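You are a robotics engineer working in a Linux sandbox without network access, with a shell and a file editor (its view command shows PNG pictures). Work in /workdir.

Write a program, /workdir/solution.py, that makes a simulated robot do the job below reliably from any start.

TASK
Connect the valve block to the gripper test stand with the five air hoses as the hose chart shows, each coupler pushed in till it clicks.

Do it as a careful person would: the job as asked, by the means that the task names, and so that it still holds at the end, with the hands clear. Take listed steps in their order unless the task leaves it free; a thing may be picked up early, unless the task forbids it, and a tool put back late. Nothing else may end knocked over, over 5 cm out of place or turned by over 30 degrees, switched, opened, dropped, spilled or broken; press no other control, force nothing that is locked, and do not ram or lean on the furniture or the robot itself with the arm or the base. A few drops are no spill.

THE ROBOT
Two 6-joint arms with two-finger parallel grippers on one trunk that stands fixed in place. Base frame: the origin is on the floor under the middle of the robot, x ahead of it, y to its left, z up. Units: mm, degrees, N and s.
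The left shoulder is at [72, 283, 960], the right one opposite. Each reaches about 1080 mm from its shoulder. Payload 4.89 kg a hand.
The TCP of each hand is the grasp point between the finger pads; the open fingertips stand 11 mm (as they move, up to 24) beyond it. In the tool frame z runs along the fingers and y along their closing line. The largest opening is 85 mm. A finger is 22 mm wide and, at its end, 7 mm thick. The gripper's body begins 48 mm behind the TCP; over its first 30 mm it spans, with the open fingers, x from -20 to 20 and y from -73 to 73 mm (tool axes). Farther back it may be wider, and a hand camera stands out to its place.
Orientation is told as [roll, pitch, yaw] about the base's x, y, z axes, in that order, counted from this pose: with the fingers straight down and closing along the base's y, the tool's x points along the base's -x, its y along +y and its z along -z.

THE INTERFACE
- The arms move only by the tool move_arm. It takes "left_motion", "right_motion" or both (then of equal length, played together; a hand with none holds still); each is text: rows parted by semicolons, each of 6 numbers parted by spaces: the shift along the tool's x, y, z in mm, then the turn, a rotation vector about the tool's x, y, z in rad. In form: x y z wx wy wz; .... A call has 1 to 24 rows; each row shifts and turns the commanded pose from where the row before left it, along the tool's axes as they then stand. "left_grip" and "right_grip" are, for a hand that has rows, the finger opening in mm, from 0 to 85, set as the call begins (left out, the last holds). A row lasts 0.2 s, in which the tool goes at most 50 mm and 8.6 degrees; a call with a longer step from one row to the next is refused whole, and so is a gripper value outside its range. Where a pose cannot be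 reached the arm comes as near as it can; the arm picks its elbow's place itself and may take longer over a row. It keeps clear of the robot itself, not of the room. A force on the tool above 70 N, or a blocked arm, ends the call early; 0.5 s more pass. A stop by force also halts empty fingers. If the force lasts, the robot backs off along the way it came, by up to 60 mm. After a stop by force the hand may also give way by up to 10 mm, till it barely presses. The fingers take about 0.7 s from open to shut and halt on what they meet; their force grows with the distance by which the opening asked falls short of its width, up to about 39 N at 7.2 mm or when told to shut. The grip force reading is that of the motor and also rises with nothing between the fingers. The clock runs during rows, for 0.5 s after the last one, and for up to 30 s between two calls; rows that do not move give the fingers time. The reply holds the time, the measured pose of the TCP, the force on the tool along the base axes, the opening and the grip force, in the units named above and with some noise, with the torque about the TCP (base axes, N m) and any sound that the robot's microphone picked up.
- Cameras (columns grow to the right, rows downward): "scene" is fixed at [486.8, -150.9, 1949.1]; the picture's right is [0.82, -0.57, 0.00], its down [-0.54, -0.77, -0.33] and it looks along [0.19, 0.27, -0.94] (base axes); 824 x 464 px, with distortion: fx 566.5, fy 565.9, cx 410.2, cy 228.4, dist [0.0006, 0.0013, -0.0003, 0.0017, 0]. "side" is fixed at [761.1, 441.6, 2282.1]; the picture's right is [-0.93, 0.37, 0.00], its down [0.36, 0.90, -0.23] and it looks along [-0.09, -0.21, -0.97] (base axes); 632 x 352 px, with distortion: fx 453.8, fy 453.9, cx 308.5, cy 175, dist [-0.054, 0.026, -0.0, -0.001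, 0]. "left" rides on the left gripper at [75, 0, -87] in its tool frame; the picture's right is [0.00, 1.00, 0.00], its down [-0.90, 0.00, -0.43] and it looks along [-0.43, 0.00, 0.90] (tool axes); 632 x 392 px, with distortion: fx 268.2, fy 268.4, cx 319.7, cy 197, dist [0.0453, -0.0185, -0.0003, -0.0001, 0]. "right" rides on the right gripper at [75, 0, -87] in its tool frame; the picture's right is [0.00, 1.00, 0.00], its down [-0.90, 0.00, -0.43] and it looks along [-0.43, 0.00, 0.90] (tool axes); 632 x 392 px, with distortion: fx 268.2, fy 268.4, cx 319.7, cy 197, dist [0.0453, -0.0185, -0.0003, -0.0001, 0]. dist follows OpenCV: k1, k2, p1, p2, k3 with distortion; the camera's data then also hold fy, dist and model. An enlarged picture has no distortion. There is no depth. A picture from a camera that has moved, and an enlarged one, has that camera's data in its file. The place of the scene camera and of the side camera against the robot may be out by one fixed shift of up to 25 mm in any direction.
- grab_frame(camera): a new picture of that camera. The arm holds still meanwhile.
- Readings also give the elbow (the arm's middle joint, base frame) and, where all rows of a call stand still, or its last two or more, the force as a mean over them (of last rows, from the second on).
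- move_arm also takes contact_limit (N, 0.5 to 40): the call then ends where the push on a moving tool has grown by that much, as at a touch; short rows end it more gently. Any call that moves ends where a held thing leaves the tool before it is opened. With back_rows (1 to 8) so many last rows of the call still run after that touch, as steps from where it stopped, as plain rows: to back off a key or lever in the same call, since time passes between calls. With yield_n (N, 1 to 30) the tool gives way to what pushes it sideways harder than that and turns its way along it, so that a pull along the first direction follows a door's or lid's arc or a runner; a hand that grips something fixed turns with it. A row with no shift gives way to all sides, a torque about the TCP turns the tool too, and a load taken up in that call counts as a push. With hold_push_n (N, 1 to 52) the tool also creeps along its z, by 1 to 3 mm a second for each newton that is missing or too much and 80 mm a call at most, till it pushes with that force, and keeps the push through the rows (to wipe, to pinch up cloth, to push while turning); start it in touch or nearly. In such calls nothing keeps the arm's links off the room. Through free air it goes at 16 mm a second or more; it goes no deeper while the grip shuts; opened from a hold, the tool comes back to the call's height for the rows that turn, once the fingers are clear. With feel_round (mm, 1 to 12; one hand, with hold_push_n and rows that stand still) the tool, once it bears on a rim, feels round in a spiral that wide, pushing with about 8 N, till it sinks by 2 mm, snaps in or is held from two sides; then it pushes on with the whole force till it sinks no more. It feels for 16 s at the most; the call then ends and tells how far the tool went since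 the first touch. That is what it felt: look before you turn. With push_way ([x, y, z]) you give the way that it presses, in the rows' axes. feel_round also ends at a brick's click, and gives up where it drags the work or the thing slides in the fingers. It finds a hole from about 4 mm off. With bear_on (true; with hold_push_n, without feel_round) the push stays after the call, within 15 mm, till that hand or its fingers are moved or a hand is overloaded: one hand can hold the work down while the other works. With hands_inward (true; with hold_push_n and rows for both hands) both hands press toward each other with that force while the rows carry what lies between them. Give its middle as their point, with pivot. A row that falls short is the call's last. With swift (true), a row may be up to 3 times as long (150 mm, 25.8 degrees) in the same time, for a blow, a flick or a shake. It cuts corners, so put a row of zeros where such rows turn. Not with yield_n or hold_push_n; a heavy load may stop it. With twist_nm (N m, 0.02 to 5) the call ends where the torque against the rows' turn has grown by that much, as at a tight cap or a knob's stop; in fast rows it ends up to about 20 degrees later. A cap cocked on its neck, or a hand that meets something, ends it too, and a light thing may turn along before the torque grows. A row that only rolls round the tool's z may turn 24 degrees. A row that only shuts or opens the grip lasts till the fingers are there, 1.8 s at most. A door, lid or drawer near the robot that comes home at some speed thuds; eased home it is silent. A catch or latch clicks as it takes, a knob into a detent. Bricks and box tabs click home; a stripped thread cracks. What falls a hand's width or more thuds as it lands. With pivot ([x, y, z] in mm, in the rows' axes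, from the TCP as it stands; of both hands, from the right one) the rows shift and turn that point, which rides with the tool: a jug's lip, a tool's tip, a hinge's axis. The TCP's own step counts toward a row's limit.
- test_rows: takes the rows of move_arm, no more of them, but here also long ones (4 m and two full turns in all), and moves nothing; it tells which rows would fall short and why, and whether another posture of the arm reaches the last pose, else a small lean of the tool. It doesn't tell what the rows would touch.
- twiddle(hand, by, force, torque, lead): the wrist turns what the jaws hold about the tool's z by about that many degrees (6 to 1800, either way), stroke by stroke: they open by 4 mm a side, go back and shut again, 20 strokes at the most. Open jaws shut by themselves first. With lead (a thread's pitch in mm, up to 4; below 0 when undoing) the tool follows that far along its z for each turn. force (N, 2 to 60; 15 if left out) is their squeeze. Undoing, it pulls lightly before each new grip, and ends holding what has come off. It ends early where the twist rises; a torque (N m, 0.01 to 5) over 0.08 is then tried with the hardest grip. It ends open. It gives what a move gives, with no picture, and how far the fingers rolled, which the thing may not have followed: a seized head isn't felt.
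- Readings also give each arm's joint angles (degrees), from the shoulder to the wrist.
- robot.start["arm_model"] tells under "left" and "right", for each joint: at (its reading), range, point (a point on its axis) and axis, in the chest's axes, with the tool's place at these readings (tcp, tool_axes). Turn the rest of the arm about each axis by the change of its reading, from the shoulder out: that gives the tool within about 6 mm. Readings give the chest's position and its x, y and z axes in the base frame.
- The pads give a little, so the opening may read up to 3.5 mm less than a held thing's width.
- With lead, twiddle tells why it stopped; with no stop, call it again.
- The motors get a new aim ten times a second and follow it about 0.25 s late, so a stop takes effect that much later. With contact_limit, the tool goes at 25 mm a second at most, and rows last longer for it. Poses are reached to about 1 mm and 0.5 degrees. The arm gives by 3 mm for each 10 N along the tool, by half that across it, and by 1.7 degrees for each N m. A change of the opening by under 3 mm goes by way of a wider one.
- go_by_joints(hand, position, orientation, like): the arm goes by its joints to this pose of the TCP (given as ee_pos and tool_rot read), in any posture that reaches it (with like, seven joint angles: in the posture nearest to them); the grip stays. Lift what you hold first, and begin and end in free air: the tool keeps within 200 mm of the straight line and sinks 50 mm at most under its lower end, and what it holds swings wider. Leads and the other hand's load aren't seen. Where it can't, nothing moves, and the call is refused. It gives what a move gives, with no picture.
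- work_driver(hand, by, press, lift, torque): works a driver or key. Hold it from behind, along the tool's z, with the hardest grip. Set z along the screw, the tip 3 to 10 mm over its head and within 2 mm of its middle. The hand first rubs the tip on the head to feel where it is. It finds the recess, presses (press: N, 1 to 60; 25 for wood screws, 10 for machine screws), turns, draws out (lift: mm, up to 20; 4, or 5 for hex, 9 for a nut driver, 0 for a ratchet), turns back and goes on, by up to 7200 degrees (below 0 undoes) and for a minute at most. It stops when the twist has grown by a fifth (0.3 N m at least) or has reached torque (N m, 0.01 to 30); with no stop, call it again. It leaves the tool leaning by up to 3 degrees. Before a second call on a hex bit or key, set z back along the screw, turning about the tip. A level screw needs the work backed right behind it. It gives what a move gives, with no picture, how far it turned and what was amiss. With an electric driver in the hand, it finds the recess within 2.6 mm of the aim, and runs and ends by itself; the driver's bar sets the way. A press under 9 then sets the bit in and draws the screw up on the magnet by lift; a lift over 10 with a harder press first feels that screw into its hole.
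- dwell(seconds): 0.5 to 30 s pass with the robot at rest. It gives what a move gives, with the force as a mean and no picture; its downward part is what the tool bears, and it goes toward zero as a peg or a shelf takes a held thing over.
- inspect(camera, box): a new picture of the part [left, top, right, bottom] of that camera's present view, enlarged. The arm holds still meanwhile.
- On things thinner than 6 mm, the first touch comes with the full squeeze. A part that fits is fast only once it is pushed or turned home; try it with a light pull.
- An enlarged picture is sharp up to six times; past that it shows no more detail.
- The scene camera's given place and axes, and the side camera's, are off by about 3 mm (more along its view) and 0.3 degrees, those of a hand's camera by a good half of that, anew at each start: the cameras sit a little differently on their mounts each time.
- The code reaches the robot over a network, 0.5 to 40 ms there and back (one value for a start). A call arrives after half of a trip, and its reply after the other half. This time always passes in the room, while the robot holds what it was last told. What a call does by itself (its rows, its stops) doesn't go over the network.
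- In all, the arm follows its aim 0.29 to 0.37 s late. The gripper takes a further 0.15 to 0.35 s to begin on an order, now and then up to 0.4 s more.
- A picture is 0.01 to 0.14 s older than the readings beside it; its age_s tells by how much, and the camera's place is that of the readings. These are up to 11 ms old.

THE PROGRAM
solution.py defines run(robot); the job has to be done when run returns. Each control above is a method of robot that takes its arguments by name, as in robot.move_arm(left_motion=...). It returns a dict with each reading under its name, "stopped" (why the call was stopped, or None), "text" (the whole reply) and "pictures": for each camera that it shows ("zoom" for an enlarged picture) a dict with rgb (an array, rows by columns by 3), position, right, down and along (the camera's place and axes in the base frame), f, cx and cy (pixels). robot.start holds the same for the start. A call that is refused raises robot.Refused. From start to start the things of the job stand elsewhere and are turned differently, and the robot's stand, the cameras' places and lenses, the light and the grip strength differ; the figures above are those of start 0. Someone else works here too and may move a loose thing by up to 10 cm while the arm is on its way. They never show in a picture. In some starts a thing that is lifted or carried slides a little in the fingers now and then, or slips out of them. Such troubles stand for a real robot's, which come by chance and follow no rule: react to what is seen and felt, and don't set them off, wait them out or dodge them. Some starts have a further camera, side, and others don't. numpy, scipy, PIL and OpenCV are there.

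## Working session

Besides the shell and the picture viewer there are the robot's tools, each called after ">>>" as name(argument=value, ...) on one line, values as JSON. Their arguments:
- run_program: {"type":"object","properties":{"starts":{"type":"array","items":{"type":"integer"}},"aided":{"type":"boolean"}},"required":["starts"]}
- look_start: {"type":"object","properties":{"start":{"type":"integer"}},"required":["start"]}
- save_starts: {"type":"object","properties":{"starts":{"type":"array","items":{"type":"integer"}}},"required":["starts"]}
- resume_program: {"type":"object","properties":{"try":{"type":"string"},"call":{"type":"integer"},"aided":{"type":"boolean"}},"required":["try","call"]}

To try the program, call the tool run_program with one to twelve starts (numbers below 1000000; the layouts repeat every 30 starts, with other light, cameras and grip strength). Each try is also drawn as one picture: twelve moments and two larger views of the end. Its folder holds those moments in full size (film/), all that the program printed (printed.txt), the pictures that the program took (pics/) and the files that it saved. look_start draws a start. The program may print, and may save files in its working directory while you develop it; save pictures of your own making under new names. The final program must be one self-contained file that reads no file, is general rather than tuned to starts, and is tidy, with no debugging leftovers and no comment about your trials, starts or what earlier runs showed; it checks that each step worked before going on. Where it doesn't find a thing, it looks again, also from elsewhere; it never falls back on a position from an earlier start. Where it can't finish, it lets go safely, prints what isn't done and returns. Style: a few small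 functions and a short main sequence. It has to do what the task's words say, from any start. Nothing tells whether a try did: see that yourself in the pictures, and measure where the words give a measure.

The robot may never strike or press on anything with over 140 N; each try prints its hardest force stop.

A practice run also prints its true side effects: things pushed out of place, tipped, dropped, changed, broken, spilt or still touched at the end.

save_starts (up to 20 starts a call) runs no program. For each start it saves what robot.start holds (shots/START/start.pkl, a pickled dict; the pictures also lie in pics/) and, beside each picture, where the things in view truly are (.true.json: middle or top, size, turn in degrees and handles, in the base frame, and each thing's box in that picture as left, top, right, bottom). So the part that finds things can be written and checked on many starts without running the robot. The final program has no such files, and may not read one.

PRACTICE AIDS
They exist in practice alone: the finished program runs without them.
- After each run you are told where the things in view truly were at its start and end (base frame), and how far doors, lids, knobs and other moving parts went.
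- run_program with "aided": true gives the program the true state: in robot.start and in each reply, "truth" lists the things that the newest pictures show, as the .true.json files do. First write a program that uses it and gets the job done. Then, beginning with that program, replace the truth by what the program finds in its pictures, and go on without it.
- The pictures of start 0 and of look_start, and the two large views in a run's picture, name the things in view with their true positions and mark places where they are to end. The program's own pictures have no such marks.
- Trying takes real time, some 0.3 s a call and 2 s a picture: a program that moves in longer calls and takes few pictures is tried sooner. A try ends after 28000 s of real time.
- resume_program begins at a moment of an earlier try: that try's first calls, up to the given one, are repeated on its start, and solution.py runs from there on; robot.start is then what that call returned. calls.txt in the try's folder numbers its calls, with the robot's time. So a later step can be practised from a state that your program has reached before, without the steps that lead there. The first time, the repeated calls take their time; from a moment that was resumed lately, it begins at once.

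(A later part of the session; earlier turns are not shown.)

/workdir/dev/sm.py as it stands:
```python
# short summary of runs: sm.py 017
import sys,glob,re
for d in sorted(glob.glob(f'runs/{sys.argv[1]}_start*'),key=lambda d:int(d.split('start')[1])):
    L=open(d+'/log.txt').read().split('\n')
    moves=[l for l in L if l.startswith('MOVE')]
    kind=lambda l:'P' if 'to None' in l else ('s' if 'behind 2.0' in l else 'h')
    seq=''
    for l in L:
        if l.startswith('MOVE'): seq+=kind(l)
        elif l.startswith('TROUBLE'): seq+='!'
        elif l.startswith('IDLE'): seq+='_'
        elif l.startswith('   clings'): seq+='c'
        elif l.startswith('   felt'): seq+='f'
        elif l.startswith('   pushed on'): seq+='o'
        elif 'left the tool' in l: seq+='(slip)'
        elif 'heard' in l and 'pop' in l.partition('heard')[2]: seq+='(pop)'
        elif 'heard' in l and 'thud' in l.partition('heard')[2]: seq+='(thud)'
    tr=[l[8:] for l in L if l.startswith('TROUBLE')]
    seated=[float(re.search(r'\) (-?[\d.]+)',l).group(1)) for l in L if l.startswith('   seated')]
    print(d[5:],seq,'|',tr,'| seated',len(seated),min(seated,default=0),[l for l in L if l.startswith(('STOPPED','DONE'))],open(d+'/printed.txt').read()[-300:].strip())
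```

>>> run_program(starts=[60,45,55,46,54,52,50,44,36,38,40,57])

```text
start 60: the program ran to its end; ended at 688 s after 339 calls; force stops 0; side effects: none; picture: runs/019_start60/film.png
truly, at the start (base frame, mm): green air hose middle [739.0, 338.0, 863.0]; green coupler middle [830.0, 435.0, 866.0], turned -59.0 degrees; green coupler middle [867.0, 373.0, 866.0], turned -59.0 degrees; red air hose middle [678.0, 173.0, 863.0]; red coupler middle [794.0, 240.0, 866.0], turned -74.0 degrees; red coupler middle [810.0, 171.0, 866.0], turned -83.0 degrees; black air hose middle [667.0, 88.0, 864.0]; black coupler middle [799.0, 99.0, 866.0], turned -99.0 degrees; black coupler middle [786.0, 28.0, 866.0], turned -103.0 degrees; blue air hose middle [549.0, -38.0, 862.0]; blue coupler middle [672.0, 13.0, 866.0], turned -83.0 degrees; blue coupler middle [681.0, -59.0, 866.0], turned -83.0 degrees; yellow air hose middle [761.0, -315.0, 863.0]; yellow coupler middle [865.0, -232.0, 866.0], turned -67.0 degrees; yellow coupler middle [893.0, -298.0, 866.0], turned -67.0 degrees
truly, at the end (base frame, mm): green air hose middle [730.0, 16.0, 892.0]; green coupler middle [832.0, 170.0, 910.0], turned -90.0 degrees; green coupler middle [832.0, -140.0, 910.0], turned -90.0 degrees; red air hose middle [734.0, 122.0, 888.0]; red coupler middle [832.0, 290.0, 910.0], turned -89.0 degrees; red coupler middle [832.0, -20.0, 910.0], turned -90.0 degrees; black air hose middle [720.0, 61.0, 884.0]; black coupler middle [832.0, 130.0, 910.0], turned -90.0 degrees; black coupler middle [832.0, -60.0, 910.0], turned -90.0 degrees; blue air hose middle [716.0, 136.0, 886.0]; blue coupler middle [832.0, 250.0, 910.0], turned -90.0 degrees;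 blue coupler middle [832.0, 20.0, 910.0], turned -90.0 degrees; yellow air hose middle [730.0, 52.0, 891.0]; yellow coupler middle [832.0, 210.0, 910.0], turned -90.0 degrees; yellow coupler middle [832.0, -100.0, 910.0], turned -90.0 degrees
All five hoses are connected as the chart shows.

start 45: the program ran to its end; ended at 628 s after 314 calls; force stops 0; side effects: none; picture: runs/019_start45/film.png
truly, at the start (base frame, mm): green air hose middle [757.0, 370.0, 863.0]; green coupler middle [852.0, 461.0, 866.0], turned -63.0 degrees; green coupler middle [885.0, 397.0, 866.0], turned -63.0 degrees; red air hose middle [662.0, 343.0, 863.0]; red coupler middle [794.0, 359.0, 866.0], turned -99.0 degrees; red coupler middle [783.0, 288.0, 866.0], turned -99.0 degrees; black air hose middle [600.0, 48.0, 863.0]; black coupler middle [704.0, 131.0, 866.0], turned -67.0 degrees; black coupler middle [732.0, 65.0, 866.0], turned -67.0 degrees; blue air hose middle [601.0, -172.0, 863.0]; blue coupler middle [682.0, -67.0, 866.0], turned -53.0 degrees; blue coupler middle [725.0, -124.0, 866.0], turned -53.0 degrees; yellow air hose middle [756.0, -257.0, 863.0]; yellow coupler middle [889.0, -245.0, 866.0], turned -100.0 degrees; yellow coupler middle [876.0, -315.0, 866.0], turned -100.0 degrees; beige lamp supply middle [740.0, -480.0, 1015.0], turned -90.0 degrees
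truly, at the end (base frame, mm): green air hose middle [755.0, 25.0, 901.0]; green coupler middle [832.0, 170.0, 910.0], turned -90.0 degrees; green coupler middle [831.0, -139.0, 910.0], turned 90.0 degrees; red air hose middle [754.0, 106.0, 890.0]; red coupler middle [832.0, 290.0, 910.0], turned -89.0 degrees; red coupler middle [832.0, -20.0, 910.0], turned -90.0 degrees; black air hose middle [713.0, 34.0, 882.0]; black coupler middle [832.0, 130.0, 910.0], turned -90.0 degrees; black coupler middle [832.0, -60.0, 910.0], turned -90.0 degrees; blue air hose middle [751.0, 85.0, 893.0]; blue coupler middle [832.0, 250.0, 910.0], turned -89.0 degrees; blue coupler middle [832.0, 20.0, 910.0], turned -90.0 degrees; yellow air hose middle [731.0, 55.0, 890.0]; yellow coupler middle [832.0, 210.0, 910.0], turned -90.0 degrees; yellow coupler middle [832.0, -100.0, 910.0], turned -90.0 degrees
All five hoses are connected as the chart shows.

start 55: the program ran to its end; ended at 758 s after 371 calls; force stops 0; side effects: none; picture: runs/019_start55/film.png
truly, at the start (base frame, mm): green air hose middle [726.0, 485.0, 863.0]; green coupler middle [859.0, 499.0, 866.0], turned -100.0 degrees; green coupler middle [846.0, 428.0, 866.0], turned -100.0 degrees; red air hose middle [654.0, 282.0, 863.0]; red coupler middle [786.0, 341.0, 866.0], turned -79.0 degrees; red coupler middle [771.0, 278.0, 866.0], turned -70.0 degrees; black air hose middle [686.0, 186.0, 864.0]; black coupler middle [811.0, 152.0, 866.0], turned -119.0 degrees; black coupler middle [789.0, 105.0, 866.0], turned -115.0 degrees; blue air hose middle [560.0, 73.0, 863.0]; blue coupler middle [683.0, 123.0, 866.0], turned -84.0 degrees; blue coupler middle [691.0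, 52.0, 866.0], turned -84.0 degrees; yellow air hose middle [722.0, -274.0, 863.0]; yellow coupler middle [829.0, -195.0, 866.0], turned -70.0 degrees; yellow coupler middle [855.0, -263.0, 866.0], turned -70.0 degrees
truly, at the end (base frame, mm): green air hose middle [730.0, 66.0, 889.0]; green coupler middle [832.0, 220.0, 910.0], turned -89.0 degrees; green coupler middle [832.0, -90.0, 910.0], turned -90.0 degrees; red air hose middle [735.0, 188.0, 886.0]; red coupler middle [832.0, 340.0, 910.0], turned -90.0 degrees; red coupler middle [832.0, 30.0, 910.0], turned -90.0 degrees; black air hose middle [718.0, 98.0, 880.0]; black coupler middle [831.0, 180.0, 909.0], turned -91.0 degrees; black coupler middle [832.0, -10.0, 910.0], turned -91.0 degrees; blue air hose middle [717.0, 182.0, 883.0]; blue coupler middle [832.0, 300.0, 910.0], turned -90.0 degrees; blue coupler middle [832.0, 70.0, 910.0], turned -90.0 degrees; yellow air hose middle [730.0, 105.0, 891.0]; yellow coupler middle [832.0, 260.0, 910.0], turned -90.0 degrees; yellow coupler middle [832.0, -50.0, 910.0], turned -90.0 degrees
All five hoses are connected as the chart shows.

start 46: the program ran to its end; ended at 468 s after 244 calls; force stops 0; side effects: none; picture: runs/019_start46/film.png
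truly, at the start (base frame, mm): green air hose middle [463.0, 230.0, 860.0]; green coupler middle [573.0, 304.0, 866.0], turned -71.0 degrees; green coupler middle [596.0, 236.0, 866.0], turned -74.0 degrees; red air hose middle [590.0, 173.0, 863.0]; red coupler middle [712.0, 225.0, 866.0], turned -82.0 degrees; red coupler middle [722.0, 154.0, 866.0], turned -82.0 degrees; black air hose middle [557.0, 45.0, 863.0]; black coupler middle [671.0, 113.0, 866.0], turned -74.0 degrees; black coupler middle [690.0, 44.0, 866.0], turned -74.0 degrees; blue air hose middle [521.0, -73.0, 863.0]; blue coupler middle [636.0, -32.0, 866.0], turned -90.0 degrees; blue coupler middle [661.0, -100.0, 866.0], turned -92.0 degrees; yellow air hose middle [623.0, -295.0, 863.0]; yellow coupler middle [747.0, -247.0, 866.0], turned -85.0 degrees; yellow coupler middle [754.0, -319.0, 866.0], turned -85.0 degrees; beige lamp supply middle [690.0, -480.0, 1015.0], turned -90.0 degrees
truly, at the end (base frame, mm): green air hose middle [680.0, 16.0, 890.0]; green coupler middle [782.0, 170.0, 910.0], turned -90.0 degrees; green coupler middle [782.0, -140.0, 910.0], turned -90.0 degrees; red air hose middle [684.0, 122.0, 889.0]; red coupler middle [782.0, 290.0, 910.0], turned -90.0 degrees; red coupler middle [782.0, -20.0, 910.0], turned -90.0 degrees; black air hose middle [669.0, 61.0, 884.0]; black coupler middle [782.0, 130.0, 910.0], turned -90.0 degrees; black coupler middle [782.0, -60.0, 910.0], turned -90.0 degrees; blue air hose middle [666.0, 136.0, 886.0]; blue coupler middle [782.0, 250.0, 910.0], turned -89.0 degrees; blue coupler middle [782.0, 20.0, 910.0], turned -90.0 degrees; yellow air hose middle [575.0, -326.0, 863.0]; yellow coupler middle [637.0, -228.0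, 866.0], turned -70.0 degrees; yellow coupler middle [739.0, -317.0, 866.0], turned -80.0 degrees; beige lamp supply middle [690.0, -480.0, 1015.0], turned -90.0 degrees
Stopped, as the left hand has no free way.  Not plugged in: yellow at the test stand, yellow at the valve block.

start 54: the program ran to its end; ended at 662 s after 337 calls; force stops 0; side effects: none; picture: runs/019_start54/film.png
truly, at the start (base frame, mm): green air hose middle [763.0, 402.0, 863.0]; green coupler middle [891.0, 440.0, 866.0], turned -89.0 degrees; green coupler middle [892.0, 368.0, 866.0], turned -89.0 degrees; red air hose middle [591.0, 187.0, 863.0]; red coupler middle [706.0, 254.0, 866.0], turned -75.0 degrees; red coupler middle [725.0, 185.0, 866.0], turned -75.0 degrees; black air hose middle [625.0, 89.0, 863.0]; black coupler middle [748.0, 141.0, 866.0], turned -83.0 degrees; black coupler middle [757.0, 69.0, 866.0], turned -83.0 degrees; blue air hose middle [620.0, -121.0, 863.0]; blue coupler middle [743.0, -52.0, 866.0], turned -74.0 degrees; blue coupler middle [744.0, -123.0, 866.0], turned -74.0 degrees; yellow air hose middle [569.0, -227.0, 863.0]; yellow coupler middle [675.0, -170.0, 866.0], turned -84.0 degrees; yellow coupler middle [714.0, -236.0, 866.0], turned -85.0 degrees
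truly, at the end (base frame, mm): green air hose middle [730.0, 15.0, 890.0]; green coupler middle [832.0, 170.0, 910.0], turned -90.0 degrees; green coupler middle [832.0, -140.0, 910.0], turned -90.0 degrees; red air hose middle [733.0, 124.0, 886.0]; red coupler middle [832.0, 290.0, 910.0], turned -89.0 degrees; red coupler middle [832.0, -20.0, 910.0], turned -90.0 degrees; black air hose middle [722.0, 62.0, 882.0]; black coupler middle [832.0, 130.0, 910.0], turned -90.0 degrees; black coupler middle [832.0, -60.0, 910.0], turned -90.0 degrees; blue air hose middle [717.0, 142.0, 884.0]; blue coupler middle [832.0, 250.0, 910.0], turned -90.0 degrees; blue coupler middle [832.0, 20.0, 910.0], turned -90.0 degrees; yellow air hose middle [730.0, 55.0, 888.0]; yellow coupler middle [832.0, 210.0, 910.0], turned -89.0 degrees; yellow coupler middle [832.0, -100.0, 910.0], turned -90.0 degrees
All five hoses are connected as the chart shows.

start 52: the program ran to its end; ended at 643 s after 322 calls; force stops 0; side effects: none; picture: runs/019_start52/film.png
truly, at the start (base frame, mm): green air hose middle [667.0, 349.0, 864.0]; green coupler middle [772.0, 426.0, 866.0], turned -70.0 degrees; green coupler middle [802.0, 360.0, 866.0], turned -69.0 degrees; red air hose middle [613.0, 272.0, 863.0]; red coupler middle [743.0, 254.0, 866.0], turned -109.0 degrees; red coupler middle [718.0, 188.0, 866.0], turned -117.0 degrees; black air hose middle [601.0, 75.0, 863.0]; black coupler middle [733.0, 88.0, 866.0], turned -100.0 degrees; black coupler middle [721.0, 19.0, 866.0], turned -98.0 degrees; blue air hose middle [669.0, -40.0, 863.0]; blue coupler middle [789.0, 18.0, 866.0], turned -76.0 degrees; blue coupler middle [801.0,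 -52.0, 866.0], turned -80.0 degrees; yellow air hose middle [597.0, -269.0, 863.0]; yellow coupler middle [707.0, -194.0, 866.0], turned -71.0 degrees; yellow coupler middle [730.0, -262.0, 866.0], turned -71.0 degrees; beige lamp supply middle [740.0, -480.0, 1015.0], turned -90.0 degrees
truly, at the end (base frame, mm): green air hose middle [750.0, 24.0, 909.0]; green coupler middle [832.0, 170.0, 910.0], turned -90.0 degrees; green coupler middle [832.0, -140.0, 910.0], turned 89.0 degrees; red air hose middle [751.0, 106.0, 897.0]; red coupler middle [832.0, 290.0, 910.0], turned -90.0 degrees; red coupler middle [832.0, -20.0, 910.0], turned -90.0 degrees; black air hose middle [712.0, 36.0, 883.0]; black coupler middle [832.0, 130.0, 910.0], turned -90.0 degrees; black coupler middle [832.0, -60.0, 910.0], turned -90.0 degrees; blue air hose middle [748.0, 89.0, 898.0]; blue coupler middle [832.0, 250.0, 910.0], turned -90.0 degrees; blue coupler middle [832.0, 20.0, 910.0], turned -90.0 degrees; yellow air hose middle [740.0, 38.0, 892.0]; yellow coupler middle [832.0, 210.0, 910.0], turned -90.0 degrees; yellow coupler middle [832.0, -100.0, 910.0], turned -90.0 degrees
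All five hoses are connected as the chart shows.

start 50: the program ran to its end; ended at 562 s after 290 calls; force stops 0; side effects: none; picture: runs/019_start50/film.png
truly, at the start (base frame, mm): green air hose middle [700.0, 313.0, 864.0]; green coupler middle [791.0, 409.0, 866.0], turned -58.0 degrees; green coupler middle [828.0, 348.0, 866.0], turned -63.0 degrees; red air hose middle [663.0, 226.0, 863.0]; red coupler middle [793.0, 261.0, 866.0], turned -91.0 degrees; red coupler middle [790.0, 192.0, 866.0], turned -87.0 degrees; black air hose middle [594.0, 148.0, 864.0]; black coupler middle [707.0, 220.0, 866.0], turned -75.0 degrees; black coupler middle [727.0, 148.0, 866.0], turned -74.0 degrees; blue air hose middle [640.0, -28.0, 863.0]; blue coupler middle [772.0, -12.0, 866.0], turned -99.0 degrees; blue coupler middle [761.0, -83.0, 866.0], turned -99.0 degrees; yellow air hose middle [606.0, -257.0, 863.0]; yellow coupler middle [724.0, -195.0, 866.0], turned -78.0 degrees; yellow coupler middle [739.0, -266.0, 866.0], turned -78.0 degrees
truly, at the end (base frame, mm): green air hose middle [839.0, 405.0, 877.0]; green coupler middle [881.0, 527.0, 745.0], turned -48.0 degrees; green coupler middle [870.0, 364.0, 867.0], turned -34.0 degrees; red air hose middle [733.0, 126.0, 888.0]; red coupler middle [832.0, 290.0, 910.0], turned -90.0 degrees; red coupler middle [832.0, -20.0, 910.0], turned -90.0 degrees; black air hose middle [725.0, 73.0, 886.0]; black coupler middle [832.0, 130.0, 910.0], turned -90.0 degrees; black coupler middle [832.0, -60.0, 910.0], turned -91.0 degrees; blue air hose middle [717.0, 124.0, 885.0]; blue coupler middle [832.0, 250.0, 910.0], turned -90.0 degrees; blue coupler middle [832.0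, 20.0, 910.0], turned -90.0 degrees; yellow air hose middle [730.0, 55.0, 891.0]; yellow coupler middle [832.0, 210.0, 910.0], turned -90.0 degrees; yellow coupler middle [832.0, -100.0, 910.0], turned -90.0 degrees
Stopped, as no way was found to get at the remaining ends.  Not plugged in: green at the test stand, green at the valve block.

start 44: the program ran to its end; ended at 1160 s after 546 calls; force stops 0; side effects: none; picture: runs/019_start44/film.png
truly, at the start (base frame, mm): green air hose middle [744.0, 387.0, 863.0]; green coupler middle [864.0, 444.0, 866.0], turned -80.0 degrees; green coupler middle [876.0, 373.0, 866.0], turned -80.0 degrees; red air hose middle [642.0, 176.0, 864.0]; red coupler middle [765.0, 223.0, 866.0], turned -84.0 degrees; red coupler middle [773.0, 152.0, 866.0], turned -84.0 degrees; black air hose middle [597.0, 131.0, 863.0]; black coupler middle [725.0, 98.0, 866.0], turned -120.0 degrees; black coupler middle [690.0, 35.0, 866.0], turned -119.0 degrees; blue air hose middle [675.0, -57.0, 863.0]; blue coupler middle [789.0, 12.0, 866.0], turned -74.0 degrees; blue coupler middle [808.0, -57.0, 866.0], turned -74.0 degrees; yellow air hose middle [562.0, -180.0, 863.0]; yellow coupler middle [693.0, -201.0, 866.0], turned -115.0 degrees; yellow coupler middle [663.0, -267.0, 866.0], turned -115.0 degrees; beige lamp supply middle [740.0, -480.0, 1015.0], turned -90.0 degrees
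truly, at the end (base frame, mm): green air hose middle [730.0, 16.0, 891.0]; green coupler middle [832.0, 170.0, 910.0], turned -90.0 degrees; green coupler middle [832.0, -140.0, 910.0], turned -90.0 degrees; red air hose middle [737.0, 127.0, 890.0]; red coupler middle [832.0, 290.0, 910.0], turned -90.0 degrees; red coupler middle [832.0, -20.0, 910.0], turned -90.0 degrees; black air hose middle [715.0, 52.0, 882.0]; black coupler middle [832.0, 130.0, 910.0], turned -90.0 degrees; black coupler middle [832.0, -60.0, 910.0], turned -91.0 degrees; blue air hose middle [717.0, 133.0, 883.0]; blue coupler middle [832.0, 250.0, 910.0], turned -90.0 degrees; blue coupler middle [832.0, 20.0, 910.0], turned -90.0 degrees; yellow air hose middle [730.0, 54.0, 890.0]; yellow coupler middle [832.0, 210.0, 910.0], turned -90.0 degrees; yellow coupler middle [832.0, -100.0, 910.0], turned -90.0 degrees
All five hoses are connected as the chart shows.

start 36: the program ran to its end; ended at 524 s after 286 calls; force stops 0; side effects: none; picture: runs/019_start36/film.png
truly, at the start (base frame, mm): green air hose middle [547.0, 497.0, 863.0]; green coupler middle [672.0, 452.0, 866.0], turned -125.0 degrees; green coupler middle [631.0, 393.0, 866.0], turned -125.0 degrees; red air hose middle [573.0, 263.0, 863.0]; red coupler middle [697.0, 309.0, 866.0], turned -89.0 degrees; red coupler middle [704.0, 237.0, 866.0], turned -85.0 degrees; black air hose middle [477.0, 266.0, 862.0]; black coupler middle [604.0, 257.0, 866.0], turned -112.0 degrees; black coupler middle [590.0, 191.0, 866.0], turned -105.0 degrees; blue air hose middle [551.0, 51.0, 863.0]; blue coupler middle [683.0, 35.0, 866.0], turned -113.0 degrees; blue coupler middle [655.0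, -31.0, 866.0], turned -113.0 degrees; yellow air hose middle [675.0, -218.0, 863.0]; yellow coupler middle [795.0, -161.0, 866.0], turned -80.0 degrees; yellow coupler middle [807.0, -232.0, 866.0], turned -80.0 degrees
truly, at the end (base frame, mm): green air hose middle [679.0, 65.0, 893.0]; green coupler middle [782.0, 220.0, 910.0], turned -90.0 degrees; green coupler middle [781.0, -90.0, 911.0], turned -90.0 degrees; red air hose middle [681.0, 184.0, 888.0]; red coupler middle [782.0, 340.0, 910.0], turned -90.0 degrees; red coupler middle [782.0, 30.0, 910.0], turned -90.0 degrees; black air hose middle [670.0, 114.0, 881.0]; black coupler middle [781.0, 180.0, 909.0], turned -91.0 degrees; black coupler middle [782.0, -10.0, 910.0], turned -90.0 degrees; blue air hose middle [670.0, 166.0, 884.0]; blue coupler middle [782.0, 300.0, 910.0], turned -89.0 degrees; blue coupler middle [782.0, 70.0, 910.0], turned -90.0 degrees; yellow air hose middle [680.0, 105.0, 890.0]; yellow coupler middle [782.0, 260.0, 910.0], turned -90.0 degrees; yellow coupler middle [782.0, -50.0, 910.0], turned -90.0 degrees
All five hoses are connected as the chart shows.

start 38: the program ran to its end; ended at 956 s after 497 calls; force stops 0; side effects: none; picture: runs/019_start38/film.png
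truly, at the start (base frame, mm): green air hose middle [711.0, 308.0, 863.0]; green coupler middle [809.0, 398.0, 866.0], turned -63.0 degrees; green coupler middle [841.0, 333.0, 866.0], turned -63.0 degrees; red air hose middle [672.0, 314.0, 865.0]; red coupler middle [800.0, 281.0, 866.0], turned -117.0 degrees; red coupler middle [764.0, 217.0, 866.0], turned -122.0 degrees; black air hose middle [670.0, 67.0, 863.0]; black coupler middle [799.0, 101.0, 866.0], turned -91.0 degrees; black coupler middle [798.0, 29.0, 866.0], turned -91.0 degrees; blue air hose middle [563.0, -108.0, 863.0]; blue coupler middle [665.0, -24.0, 866.0], turned -66.0 degrees; blue coupler middle [696.0, -89.0, 866.0], turned -66.0 degrees; yellow air hose middle [698.0, -117.0, 863.0]; yellow coupler middle [825.0, -157.0, 866.0], turned -122.0 degrees; yellow coupler middle [786.0, -218.0, 866.0], turned -122.0 degrees
truly, at the end (base frame, mm): green air hose middle [730.0, 16.0, 893.0]; green coupler middle [832.0, 170.0, 910.0], turned -90.0 degrees; green coupler middle [832.0, -140.0, 910.0], turned -90.0 degrees; red air hose middle [731.0, 134.0, 887.0]; red coupler middle [832.0, 290.0, 910.0], turned -89.0 degrees; red coupler middle [832.0, -20.0, 910.0], turned -90.0 degrees; black air hose middle [713.0, 27.0, 883.0]; black coupler middle [832.0, 130.0, 910.0], turned -90.0 degrees; black coupler middle [832.0, -60.0, 910.0], turned -90.0 degrees; blue air hose middle [716.0, 135.0, 886.0]; blue coupler middle [832.0, 250.0, 910.0], turned -90.0 degrees; blue coupler middle [832.0, 20.0, 910.0], turned -90.0 degrees; yellow air hose middle [704.0, -12.0, 874.0]; yellow coupler middle [776.0, -38.0, 866.0], turned -153.0 degrees; yellow coupler middle [832.0, -100.0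, 910.0], turned -90.0 degrees
Stopped, as too many moves went wrong.  Not plugged in: yellow at the valve block.

start 40: the program ran to its end; ended at 1561 s after 837 calls; force stops 0; side effects: none; picture: runs/019_start40/film.png
truly, at the start (base frame, mm): green air hose middle [710.0, 429.0, 863.0]; green coupler middle [843.0, 418.0, 866.0], turned -110.0 degrees; green coupler middle [818.0, 351.0, 866.0], turned -110.0 degrees; red air hose middle [592.0, 211.0, 864.0]; red coupler middle [699.0, 291.0, 866.0], turned -69.0 degrees; red coupler middle [725.0, 224.0, 866.0], turned -69.0 degrees; black air hose middle [601.0, 132.0, 863.0]; black coupler middle [729.0, 93.0, 866.0], turned -123.0 degrees; black coupler middle [689.0, 33.0, 866.0], turned -123.0 degrees; blue air hose middle [556.0, -131.0, 863.0]; blue coupler middle [655.0, -42.0, 866.0], turned -64.0 degrees; blue coupler middle [687.0, -107.0, 866.0], turned -64.0 degrees; yellow air hose middle [642.0, -138.0, 867.0]; yellow coupler middle [771.0, -170.0, 866.0], turned -121.0 degrees; yellow coupler middle [733.0, -232.0, 866.0], turned -121.0 degrees
truly, at the end (base frame, mm): green air hose middle [656.0, 28.0, 881.0]; green coupler middle [685.0, 238.0, 866.0], turned -41.0 degrees; green coupler middle [782.0, -140.0, 910.0], turned -90.0 degrees; red air hose middle [681.0, 132.0, 888.0]; red coupler middle [782.0, 290.0, 910.0], turned -90.0 degrees; red coupler middle [782.0, -20.0, 910.0], turned -91.0 degrees; black air hose middle [665.0, 51.0, 882.0]; black coupler middle [782.0, 130.0, 910.0], turned -91.0 degrees; black coupler middle [782.0, -60.0, 910.0], turned -91.0 degrees; blue air hose middle [629.0, 131.0, 885.0]; blue coupler middle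 [782.0, 250.0, 910.0], turned -90.0 degrees; blue coupler middle [590.0, 37.0, 867.0], turned -126.0 degrees; yellow air hose middle [679.0, 53.0, 893.0]; yellow coupler middle [781.0, 210.0, 911.0], turned -89.0 degrees; yellow coupler middle [782.0, -100.0, 910.0], turned -90.0 degrees
Stopped, as too many moves went wrong.  Not plugged in: blue at the test stand, green at the valve block.

start 57: the program ran to its end; ended at 542 s after 291 calls; force stops 0; side effects: none; picture: runs/019_start57/film.png
truly, at the start (base frame, mm): green air hose middle [588.0, 312.0, 863.0]; green coupler middle [702.0, 380.0, 866.0], turned -75.0 degrees; green coupler middle [721.0, 311.0, 866.0], turned -75.0 degrees; red air hose middle [657.0, 175.0, 863.0]; red coupler middle [758.0, 262.0, 866.0], turned -65.0 degrees; red coupler middle [789.0, 196.0, 866.0], turned -65.0 degrees; black air hose middle [654.0, 60.0, 863.0]; black coupler middle [785.0, 81.0, 866.0], turned -96.0 degrees; black coupler middle [777.0, 10.0, 866.0], turned -97.0 degrees; blue air hose middle [601.0, -90.0, 863.0]; blue coupler middle [694.0, 4.0, 866.0], turned -61.0 degrees; blue coupler middle [730.0, -57.0, 866.0], turned -60.0 degrees; yellow air hose middle [561.0, -168.0, 864.0]; yellow coupler middle [663.0, -83.0, 866.0], turned -65.0 degrees; yellow coupler middle [693.0, -148.0, 866.0], turned -65.0 degrees; beige lamp supply middle [740.0, -480.0, 1015.0], turned -90.0 degrees
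truly, at the end (base frame, mm): green air hose middle [731.0, 18.0, 889.0]; green coupler middle [832.0, 170.0, 910.0], turned -90.0 degrees; green coupler middle [832.0, -140.0, 910.0], turned -90.0 degrees; red air hose middle [732.0, 134.0, 886.0]; red coupler middle [832.0, 290.0, 910.0], turned -90.0 degrees; red coupler middle [832.0, -20.0, 910.0], turned -90.0 degrees; black air hose middle [713.0, 34.0, 881.0]; black coupler middle [832.0, 130.0, 910.0], turned -90.0 degrees; black coupler middle [832.0, -60.0, 910.0], turned -90.0 degrees; blue air hose middle [716.0, 134.0, 885.0]; blue coupler middle [832.0, 250.0, 910.0], turned -90.0 degrees; blue coupler middle [832.0, 20.0, 910.0], turned -90.0 degrees; yellow air hose middle [730.0, 54.0, 892.0]; yellow coupler middle [832.0, 210.0, 910.0], turned -90.0 degrees; yellow coupler middle [832.0, -100.0, 910.0], turned -90.0 degrees
All five hoses are connected as the chart shows.
```

```bash
cd /workdir && python dev/sm.py 019 | cut -c1-700
```

```text
019_start36 PPPsPPPssPPsPPo | [] | seated 10 0.79 ['DONE 10 {}'] All five hoses are connected as the chart shows.
019_start38 PPhPPPhPhPhs!sPs!Ps!___s!___s!___s!___s!___s!___s!___s!___s!___s!___s!___ | ['it does not lie as expected', 'it does not lie as expected', 'it does not lie as expected', 'it does not lie as expected', 'it does not lie as expected', 'it does not lie as expected', 'it does not lie as expected', 'it does not lie as expected', 'it does not lie as expected', 'it does not lie as expected', 'it does not lie as expected', 'it does not lie as expected', 'it does not lie as expected'] | seated 0 0 ["DONE 9 {('yellow', 0): 13}"] Stopped, as too many moves went wrong.  Not plugged in: yellow at the valve block.
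019_start40 PPsPPPhhhhh!sPPohhP__h!__h!__h!__h!__h!__h!__h!__h!__h!__h!__h!__h!__h!__h!_ | ['it does not lie as expected', 'it does not lie as expected', 'it does not lie as expected', 'it does not lie as expected', 'it does not lie as expected', 'it does not lie as expected', 'it does not lie as expected', 'it does not lie as expected', 'it does not lie as expected', 'it does not lie as expected', 'it does not lie as expected', 'it does not lie as expected', 'it does not lie as expected', 'it does not lie as expected', 'it does not lie as expected'] | seated 0 0 ["DONE 8 {('blue', 1): 15}"] Stopped, as too many moves went wrong.  Not plugged in: blue at the test stand, green at the valve bl
019_start44 PsP!sPssPPshPhh!hhhhh!hhh(pop)hPhPs(slip)cPhPsP!hPP | ['it does not lie as expected', 'it does not lie as expected', 'it does not lie as expected', 'it does not lie as expected'] | seated 15 0.29 ["DONE 10 {('blue', 1): 1, ('red', 1): 2, ('green', 0): 1}"] All five hoses are connected as the chart shows.
019_start45 PPhPhPsPPsPPhhPP | [] | seated 10 0.77 ['DONE 10 {}'] All five hoses are connected as the chart shows.
019_start46 PPPsPPPsPPs!h!h | ['it does not lie as expected', 'the fingers met something'] | seated 0 0 ["DONE 8 {('yellow', 0): 2}"] Stopped, as the left hand has no free way.  Not plugged in: yellow at the test stand, yellow at the valve block.
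019_start50 PPsPPPhPssPPh____ | [] | seated 0 0 ['DONE 8 {}'] Stopped, as no way was found to get at the remaining ends.  Not plugged in: green at the test stand, green at the valve block.
019_start52 PPhhPh!hPPPshPhPsPP | ['it does not lie as expected'] | seated 10 0.71 ["DONE 10 {('red', 1): 1}"] All five hoses are connected as the chart shows.
019_start54 PPPsPPPsh!hPPhsPhP | ['it does not lie as expected'] | seated 10 0.79 ["DONE 10 {('yellow', 1): 1}"] All five hoses are connected as the chart shows.
019_start55 PPPfhP!hsPPhPsPsPhhPP | ['it does not lie as expected'] | seated 10 0.82 ["DONE 10 {('blue', 0): 1}"] All five hoses are connected as the chart shows.
019_start57 PhPsPsPPsPPPPP | [] | seated 10 0.74 ['DONE 10 {}'] All five hoses are connected as the chart shows.
019_start60 PPsPssPPPs!hssPPhsPP | ['it does not lie as expected'] | seated 10 0.8 ["DONE 10 {('green', 1): 1}"] All five hoses are connected as the chart shows.
```

```bash
cd /workdir/runs && for s in 46 50; do echo "== $s"; grep -v "^  \[" 019_start$s/log.txt | grep -v "^ \[\| \[\[\|signs\|   before\|   pushed\|   down" | tail -n 22 | cut -c1-260; done; echo; tail -n 22 019_start46/log.txt | cut -c1-260
```

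```text
== 46
   closer [661.4 -73.7 865.8] -71 was [661.4 -73.5 865.8] -70 room 12.0 was 12.0 reach True
ENDS yellow0:745,-246,5 yellow1:751,-318,6 green0:571,301,20 green1:594,235,16
MOVE 7 ('green', 1) left [592.1 234.  865.8] 16 behind 2.0 0 0 0 to (array([ 642.7, -106.5,  865.8]), -80, 64.0)
   closer [592.2 234.5 865.8] 16 was [592.1 234.  865.8] 16 room 12.0 was 12.0 reach True
ENDS yellow0:745,-246,6 yellow1:752,-317,6 green0:578,296,74 green1:643,-108,-76
MOVE 8 ('green', 0) left [577.9 294.6 865.8] 74 behind 2.0 6 0 0 to None
   closer [578.  294.6 865.8] 74 was [577.9 294.6 865.8] 74 room 12.0 was 12.0 reach True
ENDS yellow0:745,-246,5 yellow1:751,-317,6 green1:644,-105,-65
MOVE 9 ('green', 1) left [ 643.2 -103.5  865.8] -65 behind 2.0 6 0 0 to None
   closer [ 642.9 -102.7  865.8] -65 was [ 643.2 -103.5  865.8] -65 room 12.0 was 12.0 reach True
ENDS yellow0:745,-246,5 yellow1:752,-317,6
MOVE 10 ('yellow', 0) left [ 743.  -246.6  865.8] 5 behind 2.0 30 0 0 to (array([718.2,  84.6, 865.8]), 95, 64.0)
   closer [ 745.  -248.5  865.8] 6 was [ 743.  -246.6  865.8] 5 room 12.0 was 12.0 reach False
TROUBLE it does not lie as expected
ENDS yellow0:745,-246,5 yellow1:751,-317,5
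MOVE 11 ('yellow', 0) left [ 705.1 -249.6  865.8] 2 behind 40.0 20 0 -45 to (array([ 617.7, -212.5,  865.8]), -23, 8)
   closer [ 705.2 -250.6  865.8] 2 was [ 705.1 -249.6  865.8] 2 room 4.221825406947978 was 4.221825406947978 reach True
TROUBLE the fingers met something
ENDS yellow0:746,-247,6 yellow1:751,-318,6
MOVE 12 ('yellow', 0) left [ 686.1 -251.2  865.8] 1 behind 60.0 20 0 0 to (array([ 566.1, -252.8,  865.8]), 1, 8)
   closer [ 686.1 -253.2  865.8] 1 was [ 686.1 -251.2  865.8] 1 room 16.0 was 16.0 reach True
DONE 8 {('yellow', 0): 2}
== 50
   closer [ 720.  -197.   865.9] 13 was [ 717.9 -195.6  865.9] 13 room 12.0 was 12.0 reach True
ENDS yellow0:634,12,79 yellow1:736,-263,-11 green0:785,402,52 green1:829,345,55
MOVE 9 ('yellow', 1) left [ 734.4 -262.9  865.9] -11 behind 2.0 30 0 0 to (array([ 663.3, -106.6,  865.9]), -25, 64.0)
   closer [ 736.4 -264.4  865.9] -10 was [ 734.4 -262.9  865.9] -11 room 12.0 was 12.0 reach True
ENDS yellow0:634,11,34 yellow1:666,-107,2 green0:785,402,52 green1:829,345,55
MOVE 10 ('yellow', 1) left [ 664.1 -107.5  865.9] 2 behind 2.0 6 0 0 to None
   closer [ 665.1 -107.6  865.9] 2 was [ 664.1 -107.5  865.9] 2 room 12.0 was 12.0 reach True
ENDS yellow0:643,29,62 green0:785,402,52 green1:828,344,55
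MOVE 11 ('yellow', 0) left [641.7  26.9 865.9] 62 behind 2.0 6 0 0 to None
   closer [642.3  27.3 865.9] 62 was [641.7  26.9 865.9] 62 room 12.0 was 12.0 reach True
ENDS green0:785,402,52 green1:829,345,55
MOVE 12 ('green', 1) left [670.  214.5 865.9] -55 behind 240.0 0 0 180 to (array([828.3, 401.5, 865.9]), -130, 8)
   closer [667.3 213.1 865.9] -61 was [670.  214.5 865.9] -55 room 15.999999999999998 was 15.999999999999998 reach True
ENDS
IDLE
ENDS
IDLE
ENDS
IDLE
ENDS
IDLE
DONE 8 {}

  [228] t=428 l rows=13 {'contact_limit': 4} [706.8, -250.7, 950.0] [0.4, -20.5, -42.9] f [-0.7, 0.2, -0.3] w 21.7 0.1 head pan, tilt: [5.2, 44.2]
  [229] t=431 l rows=12 {'contact_limit': 4} [705.9, -250.0, 1004.4] [0.4, -20.5, -42.9] f [-0.4, -0.3, -0.1] w 21.7 0.1 head pan, tilt: [5.2, 44.2]
  [230] t=434 l rows=11 {'left_grip': 4} [640.4, 62.0, 1232.2] [0.0, 4.9, -0.1] f [-0.51, 0.86, 0.49] w 3.8 0.0 head pan, tilt: [5.2, 44.2]
  [231] picture 70 left [0, 0, 330, 290]
  [232] picture 71 left [302, 0, 632, 290]
ENDS yellow0:746,-247,6 yellow1:751,-318,6
MOVE 12 ('yellow', 0) left [ 686.1 -251.2  865.8] 1 behind 60.0 20 0 0 to (array([ 566.1, -252.8,  865.8]), 1, 8)
  [233] t=442 l rows=11 {'left_grip': 14.0} [686.8, -253.1, 1006.5] [-0.3, -20.1, 0.5] f [0.61, -0.57, 0.13] w 14.6 0.0 head pan, tilt: [5.2, 44.2]
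  [234] picture 72 left None
   closer [ 686.1 -253.2  865.8] 1 was [ 686.1 -251.2  865.8] 1 room 16.0 was 16.0 reach True
  [235] t=444 l rows=7  [685.2, -252.8, 905.6] [-0.3, -20.1, 0.6] f [-1.3, 0.4, -0.1] w 14.6 0.1 head pan, tilt: [5.2, 44.2]
  [236] t=445 l rows=2  [687.6, -253.7, 901.4] [-0.3, -20.1, 0.6] f [-0.8, 0.2, 0.6] w 14.6 0.1 head pan, tilt: [5.2, 44.2]
  [237] t=448 l rows=12 {'contact_limit': 3} [687.3, -253.7, 886.5] [-0.3, -20.1, 0.5] f [0.4, 0.5, 0.8] w 14.6 0.0 head pan, tilt: [5.2, 44.2] stopped in row 12 (left hand): the force on the tool changed by as much as was asked; the commanded pose now l
   down [ 0.5 -0.5  0.4 -0.4  0.1 -0.3]
  [238] t=449 l rows=1 {'left_grip': 0} [687.3, -253.7, 886.4] [-0.3, -20.1, 0.5] f [-0.05, 0.13, 0.19] w 2.9 35.3 head pan, tilt: [5.2, 44.2]
  [239] t=453 l rows=15 {'contact_limit': 6} [624.2, -254.1, 893.6] [-0.3, -20.1, 1.0] f [-0.3, -0.7, 0.2] w 2.9 34.7 head pan, tilt: [5.2, 44.2]
  [240] t=456 l rows=14 {'contact_limit': 6} [567.9, -252.2, 893.0] [-0.3, -20.1, 1.0] f [0.26, -0.21, -0.08] w 2.9 35.0 head pan, tilt: [5.2, 44.2]
  [241] t=458 l rows=4 {'contact_limit': 4} [567.7, -252.3, 887.4] [-0.3, -20.1, 1.0] f [-0.2, -0.2, 0.6] w 2.9 35.6 head pan, tilt: [5.2, 44.2]
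  [242] t=459 l rows=1 {'left_grip': 14.0} [567.7, -252.3, 887.4] [-0.3, -20.1, 1.1] f [-0.04, -0.2, -0.08] w 14.2 0.0 head pan, tilt: [5.2, 44.2]
  [243] t=464 l rows=18 {'contact_limit': 4} [530.5, -251.6, 944.7] [-0.3, -20.2, 1.1] f [0.3, -0.1, 0.4] w 14.2 0.2 head pan, tilt: [5.2, 44.2]
  [244] t=468 l rows=18 {'contact_limit': 4} [453.1, -251.6, 970.1] [-0.3, -20.1, 1.1] f [0.2, 0.0, 0.7] w 14.2 0.1 head pan, tilt: [5.2, 44.2]
DONE 8 {('yellow', 0): 2}
```

```bash
cd /workdir && cat dev/ov.py dev/pk.py dev/t_seat.py
```

```text
# overview sheet: ov.py run n1 n2 ...  (n = first tile number)
import sys; sys.path.insert(0,'dev')
import pk,numpy as np,cv2
run=sys.argv[1]; ims=[];names=[]
for n in map(int,sys.argv[2:]):
    a,b=pk.load(run,n)['rgb'],pk.load(run,n+1)['rgb']
    s=a.shape[1]/330
    ims.append(np.hstack([a[:, :int(316*s)], b[:, int(14*s):]])); names.append(n)
pk.sheet(ims,2,960,names)
import pickle,cv2,numpy as np,sys,glob
def load(run,n=None):
    d=pickle.load(open(run if n is None else f'/workdir/runs/{run}/p{n:03d}.pk','rb')); d['rgb']=cv2.imdecode(np.frombuffer(d['png'],np.uint8),1)[...,::-1].copy(); return d
def sheet(ims,cols,w=None,names=None,out='/workdir/v/x.png'):
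    o=[]
    w=w or ims[0].shape[1]; h=max(int(i.shape[0]*w/i.shape[1]) for i in ims)
    for k,im in enumerate(ims):
        im=np.clip(im,0,255).astype(np.uint8); im=cv2.resize(im,(w,int(im.shape[0]*w/im.shape[1])),interpolation=cv2.INTER_AREA)
        t=np.zeros((h,w,3),np.uint8); t[:im.shape[0]]=im[...,::-1]
        if names: cv2.putText(t,str(names[k]),(4,14),0,.5,(255,0,255))
        o.append(t)
    while len(o)%cols: o.append(o[0]*0)
    cv2.imwrite(out,np.vstack([np.hstack(o[i:i+cols]) for i in range(0,len(o),cols)]))
if __name__=='__main__':
    # pk.py cols width run:n,n,n ...
    ims,names=[],[]
    for a in sys.argv[3:]:
        run,ns=a.split(':')
        for n in ns.split(','): ims.append(load(run,int(n))['rgb']); names.append(run[-8:]+':'+n)
    sheet(ims,int(sys.argv[1]),int(sys.argv[2]),names)
import sys,re; sys.path.insert(0,'dev')
from t_map import *
import sol
sol.log=lambda *a:print(*a)
def setup(run):
    L=open(f'runs/{run}/log.txt').read(); line=L[L.index('SETUP'):].split('\n')[0]
    bl=[Block(np.array(eval('['+m[0]+']')),float(m[1])) for m in re.findall(r'middle=array\(\[(.*?)\]\), yaw=np.float64\((.*?)\)',line)]
    mounts=[np.array(m.split(),float) for m in re.findall(r'\[([-\d. ]+)\]',line)[-2:]]
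    h,front,left,right=map(float,line.split()[-4:]); foot=(bl[0].middle+bl[1].middle)/2-50*UP; depth=foot[0]-front; l=left-foot[1]; r=foot[1]-right
    boxes = [Box(foot, 0, (-depth, -r - LAMP_BOX[0], 0), (150, -r, LAMP_BOX[1])),Box(foot, 0, (-depth, -r - LAMP_BOX[0], 0), (150, -r - LAMP_HANDLE[0], LAMP_HANDLE[1])),
             Box(foot, 0, (-1000, l + WALL_GAP, 0), (1000, 2000, 2000)),Box(foot, 0, (135, -2000, 0), (1000, 2000, 2000)),Box(foot, 0, (-70, -2000, HEADROOM), (1000, -115, 2000))]
    bench=Bench(h,front,foot[0]+120,right,left,boxes)
    arms=[Arm(Fake(None),n) for n in ('left','right')]; ports={}
    for a,m in zip(arms,mounts): a.mount=m
    for i,(c,j) in enumerate(zip(("red","blue","yellow","green","black"),(1,0,3,4,2))): ports[c,0],ports[c,1]=i,j
    return Planner(arms,bl,bench,ports)
def look(plan,run,n):
    d=pk.load(run,n); a=plan.arms[d['side']=='right']; a.robot=Fake(d)
    a.read({a.name+'_ee_pos':d['ee'],a.name+'_tool_rot':d['rot'],a.name+'_gripper_width':d['width'],'text':'',a.name+'_ft_force':[0,0,0]}); return a.look()
if __name__=='__main__':
  for spec in sys.argv[1:]:
    run,ns=spec.split(':'); plan=setup(run)
    for n in ns.split(','):
        b=int(n[0]=='s'); v=look(plan,run,int(n[1:])); v.hide(plan.blocks[b].boxes()[0].corners())
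        print(n,[is_seated(plan,plan.seat(c,b),v) for c in COLOURS])
```

```bash
cd /workdir/runs && for s in 38 40; do echo "== $s"; grep  "^ENDS\|^MOVE\|closer\|TROUBLE\|picture.*None" 019_start$s/log.txt | head -n 78 | tail -n 52 | cut -c1-200; done
```

```text
== 38
ENDS yellow0:825,-156,-34 yellow1:787,-217,-33 green0:806,396,28 green1:839,332,27 blue1:693,-78,-60
MOVE 6 ('blue', 1) right [621.4  63.5 866.3] -79 behind 160.0 0 0 0 to (array([585.9, 255.3, 866.3]), -79, 8)
  [169] picture 58 right None
   closer [620.4  63.3 866.3] -79 was [621.4  63.5 866.3] -79 room 0.0 was 2.0 reach True
ENDS yellow0:740,-42,-59 yellow1:702,-108,-60 green0:806,396,28 green1:838,332,28 blue1:621,100,-83
MOVE 7 ('yellow', 1) left [ 701.  -106.6  866.3] -60 behind 2.0 6 0 0 to None
  [189] picture 63 left None
   closer [ 699.4 -105.8  866.3] -59 was [ 701.  -106.6  866.3] -60 room 12.0 was 12.0 reach True
ENDS yellow0:773,-38,-64 green0:807,396,28 green1:839,332,28 blue1:637,40,-86
MOVE 8 ('blue', 1) left [634.5  89.5 866.3] -84 behind 50.0 0 0 180 to (array([626.9, 159.1, 866.3]), -84, 8)
  [212] picture 70 left None
   closer [634.5  89.5 866.3] -84 was [634.5  89.5 866.3] -84 room 7.999999999999998 was 4.499999999999998 reach True
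ENDS yellow0:775,-38,-65 green0:806,396,28 green1:838,332,28 blue1:633,111,-85
MOVE 9 ('blue', 1) left [632.6 112.6 866.3] -85 behind 2.0 6 0 0 to None
  [229] picture 75 left None
   closer [632.3 112.7 866.3] -84 was [632.6 112.6 866.3] -85 room 12.0 was 12.0 reach True
ENDS yellow0:775,-38,-64 green0:807,396,28 green1:838,332,27
MOVE 10 ('green', 1) left [743.1 277.  866.3] 35 behind 110.0 0 0 -180 to (array([600.4, 251.2, 866.3]), 10, 8)
  [251] picture 82 left None
   closer [743.1 277.  866.3] 35 was [743.1 277.  866.3] 35 room 2.9999999999999982 was 2.9999999999999982 reach True
ENDS yellow0:775,-38,-62 green0:760,370,16 green1:719,270,10
MOVE 11 ('yellow', 0) left [774.  -35.8 866.3] -62 behind 2.0 30 0 0 to (array([606.4,  84.5, 866.3]), 88, 64.0)
  [266] picture 85 left None
   closer [774.1 -36.3 866.3] -64 was [774.  -35.8 866.3] -62 room -9.0 was 3.0 reach True
TROUBLE it does not lie as expected
ENDS yellow0:774,-37,-62 green0:760,370,16 green1:718,271,11
MOVE 12 ('green', 1) left [716.5 270.3 866.3] 11 behind 2.0 0 0 0 to (array([591.8,  88.5, 866.3]), -98, 64.0)
  [271] picture 88 left None
   closer [716.5 270.8 866.3] 10 was [716.5 270.3 866.3] 11 room 12.0 was 13.0 reach True
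ENDS yellow0:775,-37,-62 green0:759,369,14 green1:592,84,-94
MOVE 13 ('green', 0) left [756.9 368.5 866.3] 14 behind 2.0 6 0 0 to None
  [285] picture 91 left None
   closer [758.  371.2 866.3] 13 was [756.9 368.5 866.3] 14 room 12.0 was 12.0 reach True
ENDS yellow0:775,-37,-62 green1:593,81,-83
MOVE 14 ('yellow', 0) left [774.  -35.6 866.3] -62 behind 2.0 30 0 0 to (array([665.2, -95. , 866.3]), 50, 64.0)
  [302] picture 96 left None
   closer [774.1 -36.  866.3] -64 was [774.  -35.6 866.3] -62 room -9.0 was 3.0 reach True
TROUBLE it does not lie as expected
ENDS yellow0:774,-37,-62 green1:593,81,-82
MOVE 15 ('green', 1) left [592.4  82.5 866.3] -82 behind 2.0 6 0 0 to None
  [307] picture 99 left None
   closer [592.   82.5 866.3] -83 was [592.4  82.5 866.3] -82 room 12.0 was 12.0 reach True
ENDS yellow0:775,-38,-62
MOVE 16 ('yellow', 0) left [774.5 -36.4 866.3] -62 behind 2.0 30 0 0 to (array([606.4,  84.5, 866.3]), 88, 64.0)
  [325] picture 104 left None
   closer [774.6 -35.9 866.3] -64 was [774.5 -36.4 866.3] -62 room -9.0 was 3.0 reach True
TROUBLE it does not lie as expected
ENDS yellow0:775,-38,-62
ENDS yellow0:776,-38,-64
ENDS yellow0:771,-38,-67
ENDS yellow0:775,-37,-62
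MOVE 20 ('yellow', 0) left [774.5 -35.7 866.3] -62 behind 2.0 30 0 0 to (array([606.4,  84.5, 866.3]), 88, 64.0)
== 40
ENDS yellow0:771,-170,-36 yellow1:726,-228,-41 green0:838,416,-21 green1:804,354,-16 blue1:697,-93,-47
MOVE 6 ('blue', 1) left [629.1   4.8 866.4] -58 behind 120.0 0 0 0 to (array([612. , 148.8, 866.4]), -83, 50)
  [148] picture 48 left None
   closer [629.1   4.8 866.4] -58 was [629.1   4.8 866.4] -58 room 4.0 was 3.0 reach True
ENDS yellow0:771,-171,-37 yellow1:726,-228,-41 green0:837,416,-21 green1:805,354,-15 blue1:656,8,-66
MOVE 7 ('blue', 1) right [639.6  44.3 866.4] -68 behind 40.0 0 0 0 to (array([576.6, 202.2, 866.4]), -68, 50)
  [165] picture 51 right None
   closer [639.6  44.3 866.4] -68 was [639.6  44.3 866.4] -68 room 5.0 was 7.0 reach True
ENDS yellow0:771,-170,-37 yellow1:727,-228,-40 green0:838,417,-21 green1:805,354,-16 blue1:581,78,-52
MOVE 8 ('blue', 1) left [562.5 130.8 866.4] -161 behind 70.0 0 0 180 to (array([612.6, 179.6, 866.4]), -136, 8)
  [182] picture 54 left None
   closer [562.5 130.8 866.4] -164 was [562.5 130.8 866.4] -161 room 0.9999999999999982 was 1.9999999999999982 reach True
ENDS yellow0:771,-170,-37 yellow1:726,-228,-41 green0:838,416,-21 green1:804,354,-16 blue1:622,97,-30
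MOVE 9 ('blue', 1) right [587.  116.1 866.4] -31 behind 40.0 0 0 0 to (array([527.3, 152.7, 866.4]), -31, 8)
  [197] picture 57 right None
   closer [587.  116.1 866.4] -25 was [587.  116.1 866.4] -31 room 0.5 was 2.0 reach True
ENDS yellow0:771,-170,-37 yellow1:726,-228,-41 green0:838,416,-21 green1:803,353,-19 blue1:590,51,-38
MOVE 10 ('blue', 1) left [566.8  95.4 866.4] -189 behind 80.0 0 0 0 to (array([595. , 159.5, 866.4]), -114, 8)
  [213] picture 60 left None
   closer [566.1  92.5 866.4] -192 was [566.8  95.4 866.4] -189 room 1.0 was 3.0 reach False
TROUBLE it does not lie as expected
ENDS yellow0:771,-170,-38 yellow1:726,-228,-41 green0:838,416,-21 green1:806,354,-15 blue1:590,51,-38
MOVE 11 ('yellow', 0) left [ 769.  -169.1  866.4] -38 behind 2.0 30 0 0 to (array([717.8,  83.6, 866.4]), 77, 64.0)
  [220] picture 63 left None
   closer [ 769.4 -169.   866.4] -36 was [ 769.  -169.1  866.4] -38 room 12.0 was 12.0 reach True
ENDS yellow0:723,83,62 yellow1:725,-227,-36 green0:838,416,-21 green1:804,354,-16 blue1:590,50,-39
MOVE 12 ('yellow', 1) left [ 723.2 -225.6  866.4] -36 behind 2.0 14 0 0 to None
  [235] picture 66 left None
   closer [ 722.5 -225.4  866.4] -35 was [ 723.2 -225.6  866.4] -36 room 12.0 was 12.0 reach True
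ENDS yellow0:723,82,49 green0:840,418,-20 green1:814,352,-17 blue1:590,51,-38
MOVE 13 ('yellow', 0) left [721.3  80.3 866.4] 49 behind 2.0 6 0 0 to None
  [255] picture 73 left None
   closer [722.7  81.1 866.4] 46 was [721.3  80.3 866.4] 49 room 12.0 was 12.0 reach True
ENDS green0:840,417,-19 green1:814,351,-18 blue1:592,55,-52
MOVE 14 ('green', 1) left [776.4 364.1 866.4] -17 behind 40.0 0 0 180 to (array([709.5, 384.8, 866.4]), -17, 8)
  [276] picture 80 left None
   closer [776.9 366.  866.4] -17 was [776.4 364.1 866.4] -17 room 15.999999999999998 was 15.999999999999998 reach True
ENDS green0:831,418,-28 green1:765,318,-49 blue1:592,55,-53
MOVE 15 ('green', 1) left [738.  347.3 866.4] -44 behind 40.0 0 0 0 to (array([688.1, 396.4, 866.4]), -44, 8)
  [293] picture 85 left None
   closer [738.8 348.  866.4] -47 was [738.  347.3 866.4] -44 room 16.0 was 16.0 reach True
ENDS green0:829,417,-30 green1:715,365,-48 blue1:590,55,-56
MOVE 16 ('green', 1) left [714.1 366.  866.4] -48 behind 2.0 6 0 0 to None
  [307] picture 88 left None
   closer [716.7 367.4 866.4] -46 was [714.1 366.  866.4] -48 room 12.0 was 12.0 reach True
ENDS green0:638,179,56? blue1:589,38,-33
ENDS green0:640,182,57? blue1:590,38,-33
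ENDS green0:641,183,57? blue1:589,39,-36
MOVE 19 ('blue', 1) left [555.7  61.1 866.4] -26 behind 40.0 0 0 0 to (array([492.9,  92.1, 866.4]), -26, 8)
  [356] picture 109 left None
   closer [555.1  60.2 866.4] -32 was [555.7  61.1 866.4] -26 room -2.0 was 16.0 reach True
TROUBLE it does not lie as expected
```

```bash
cd /workdir && python dev/ov.py 019_start40 46 49 52 55 58 78 86 107 && cp v/x.png v/a.png && python dev/pk.py 2 900 019_start38:104 019_start40:109 && cp v/x.png v/b.png
```

```text
(no output)
```

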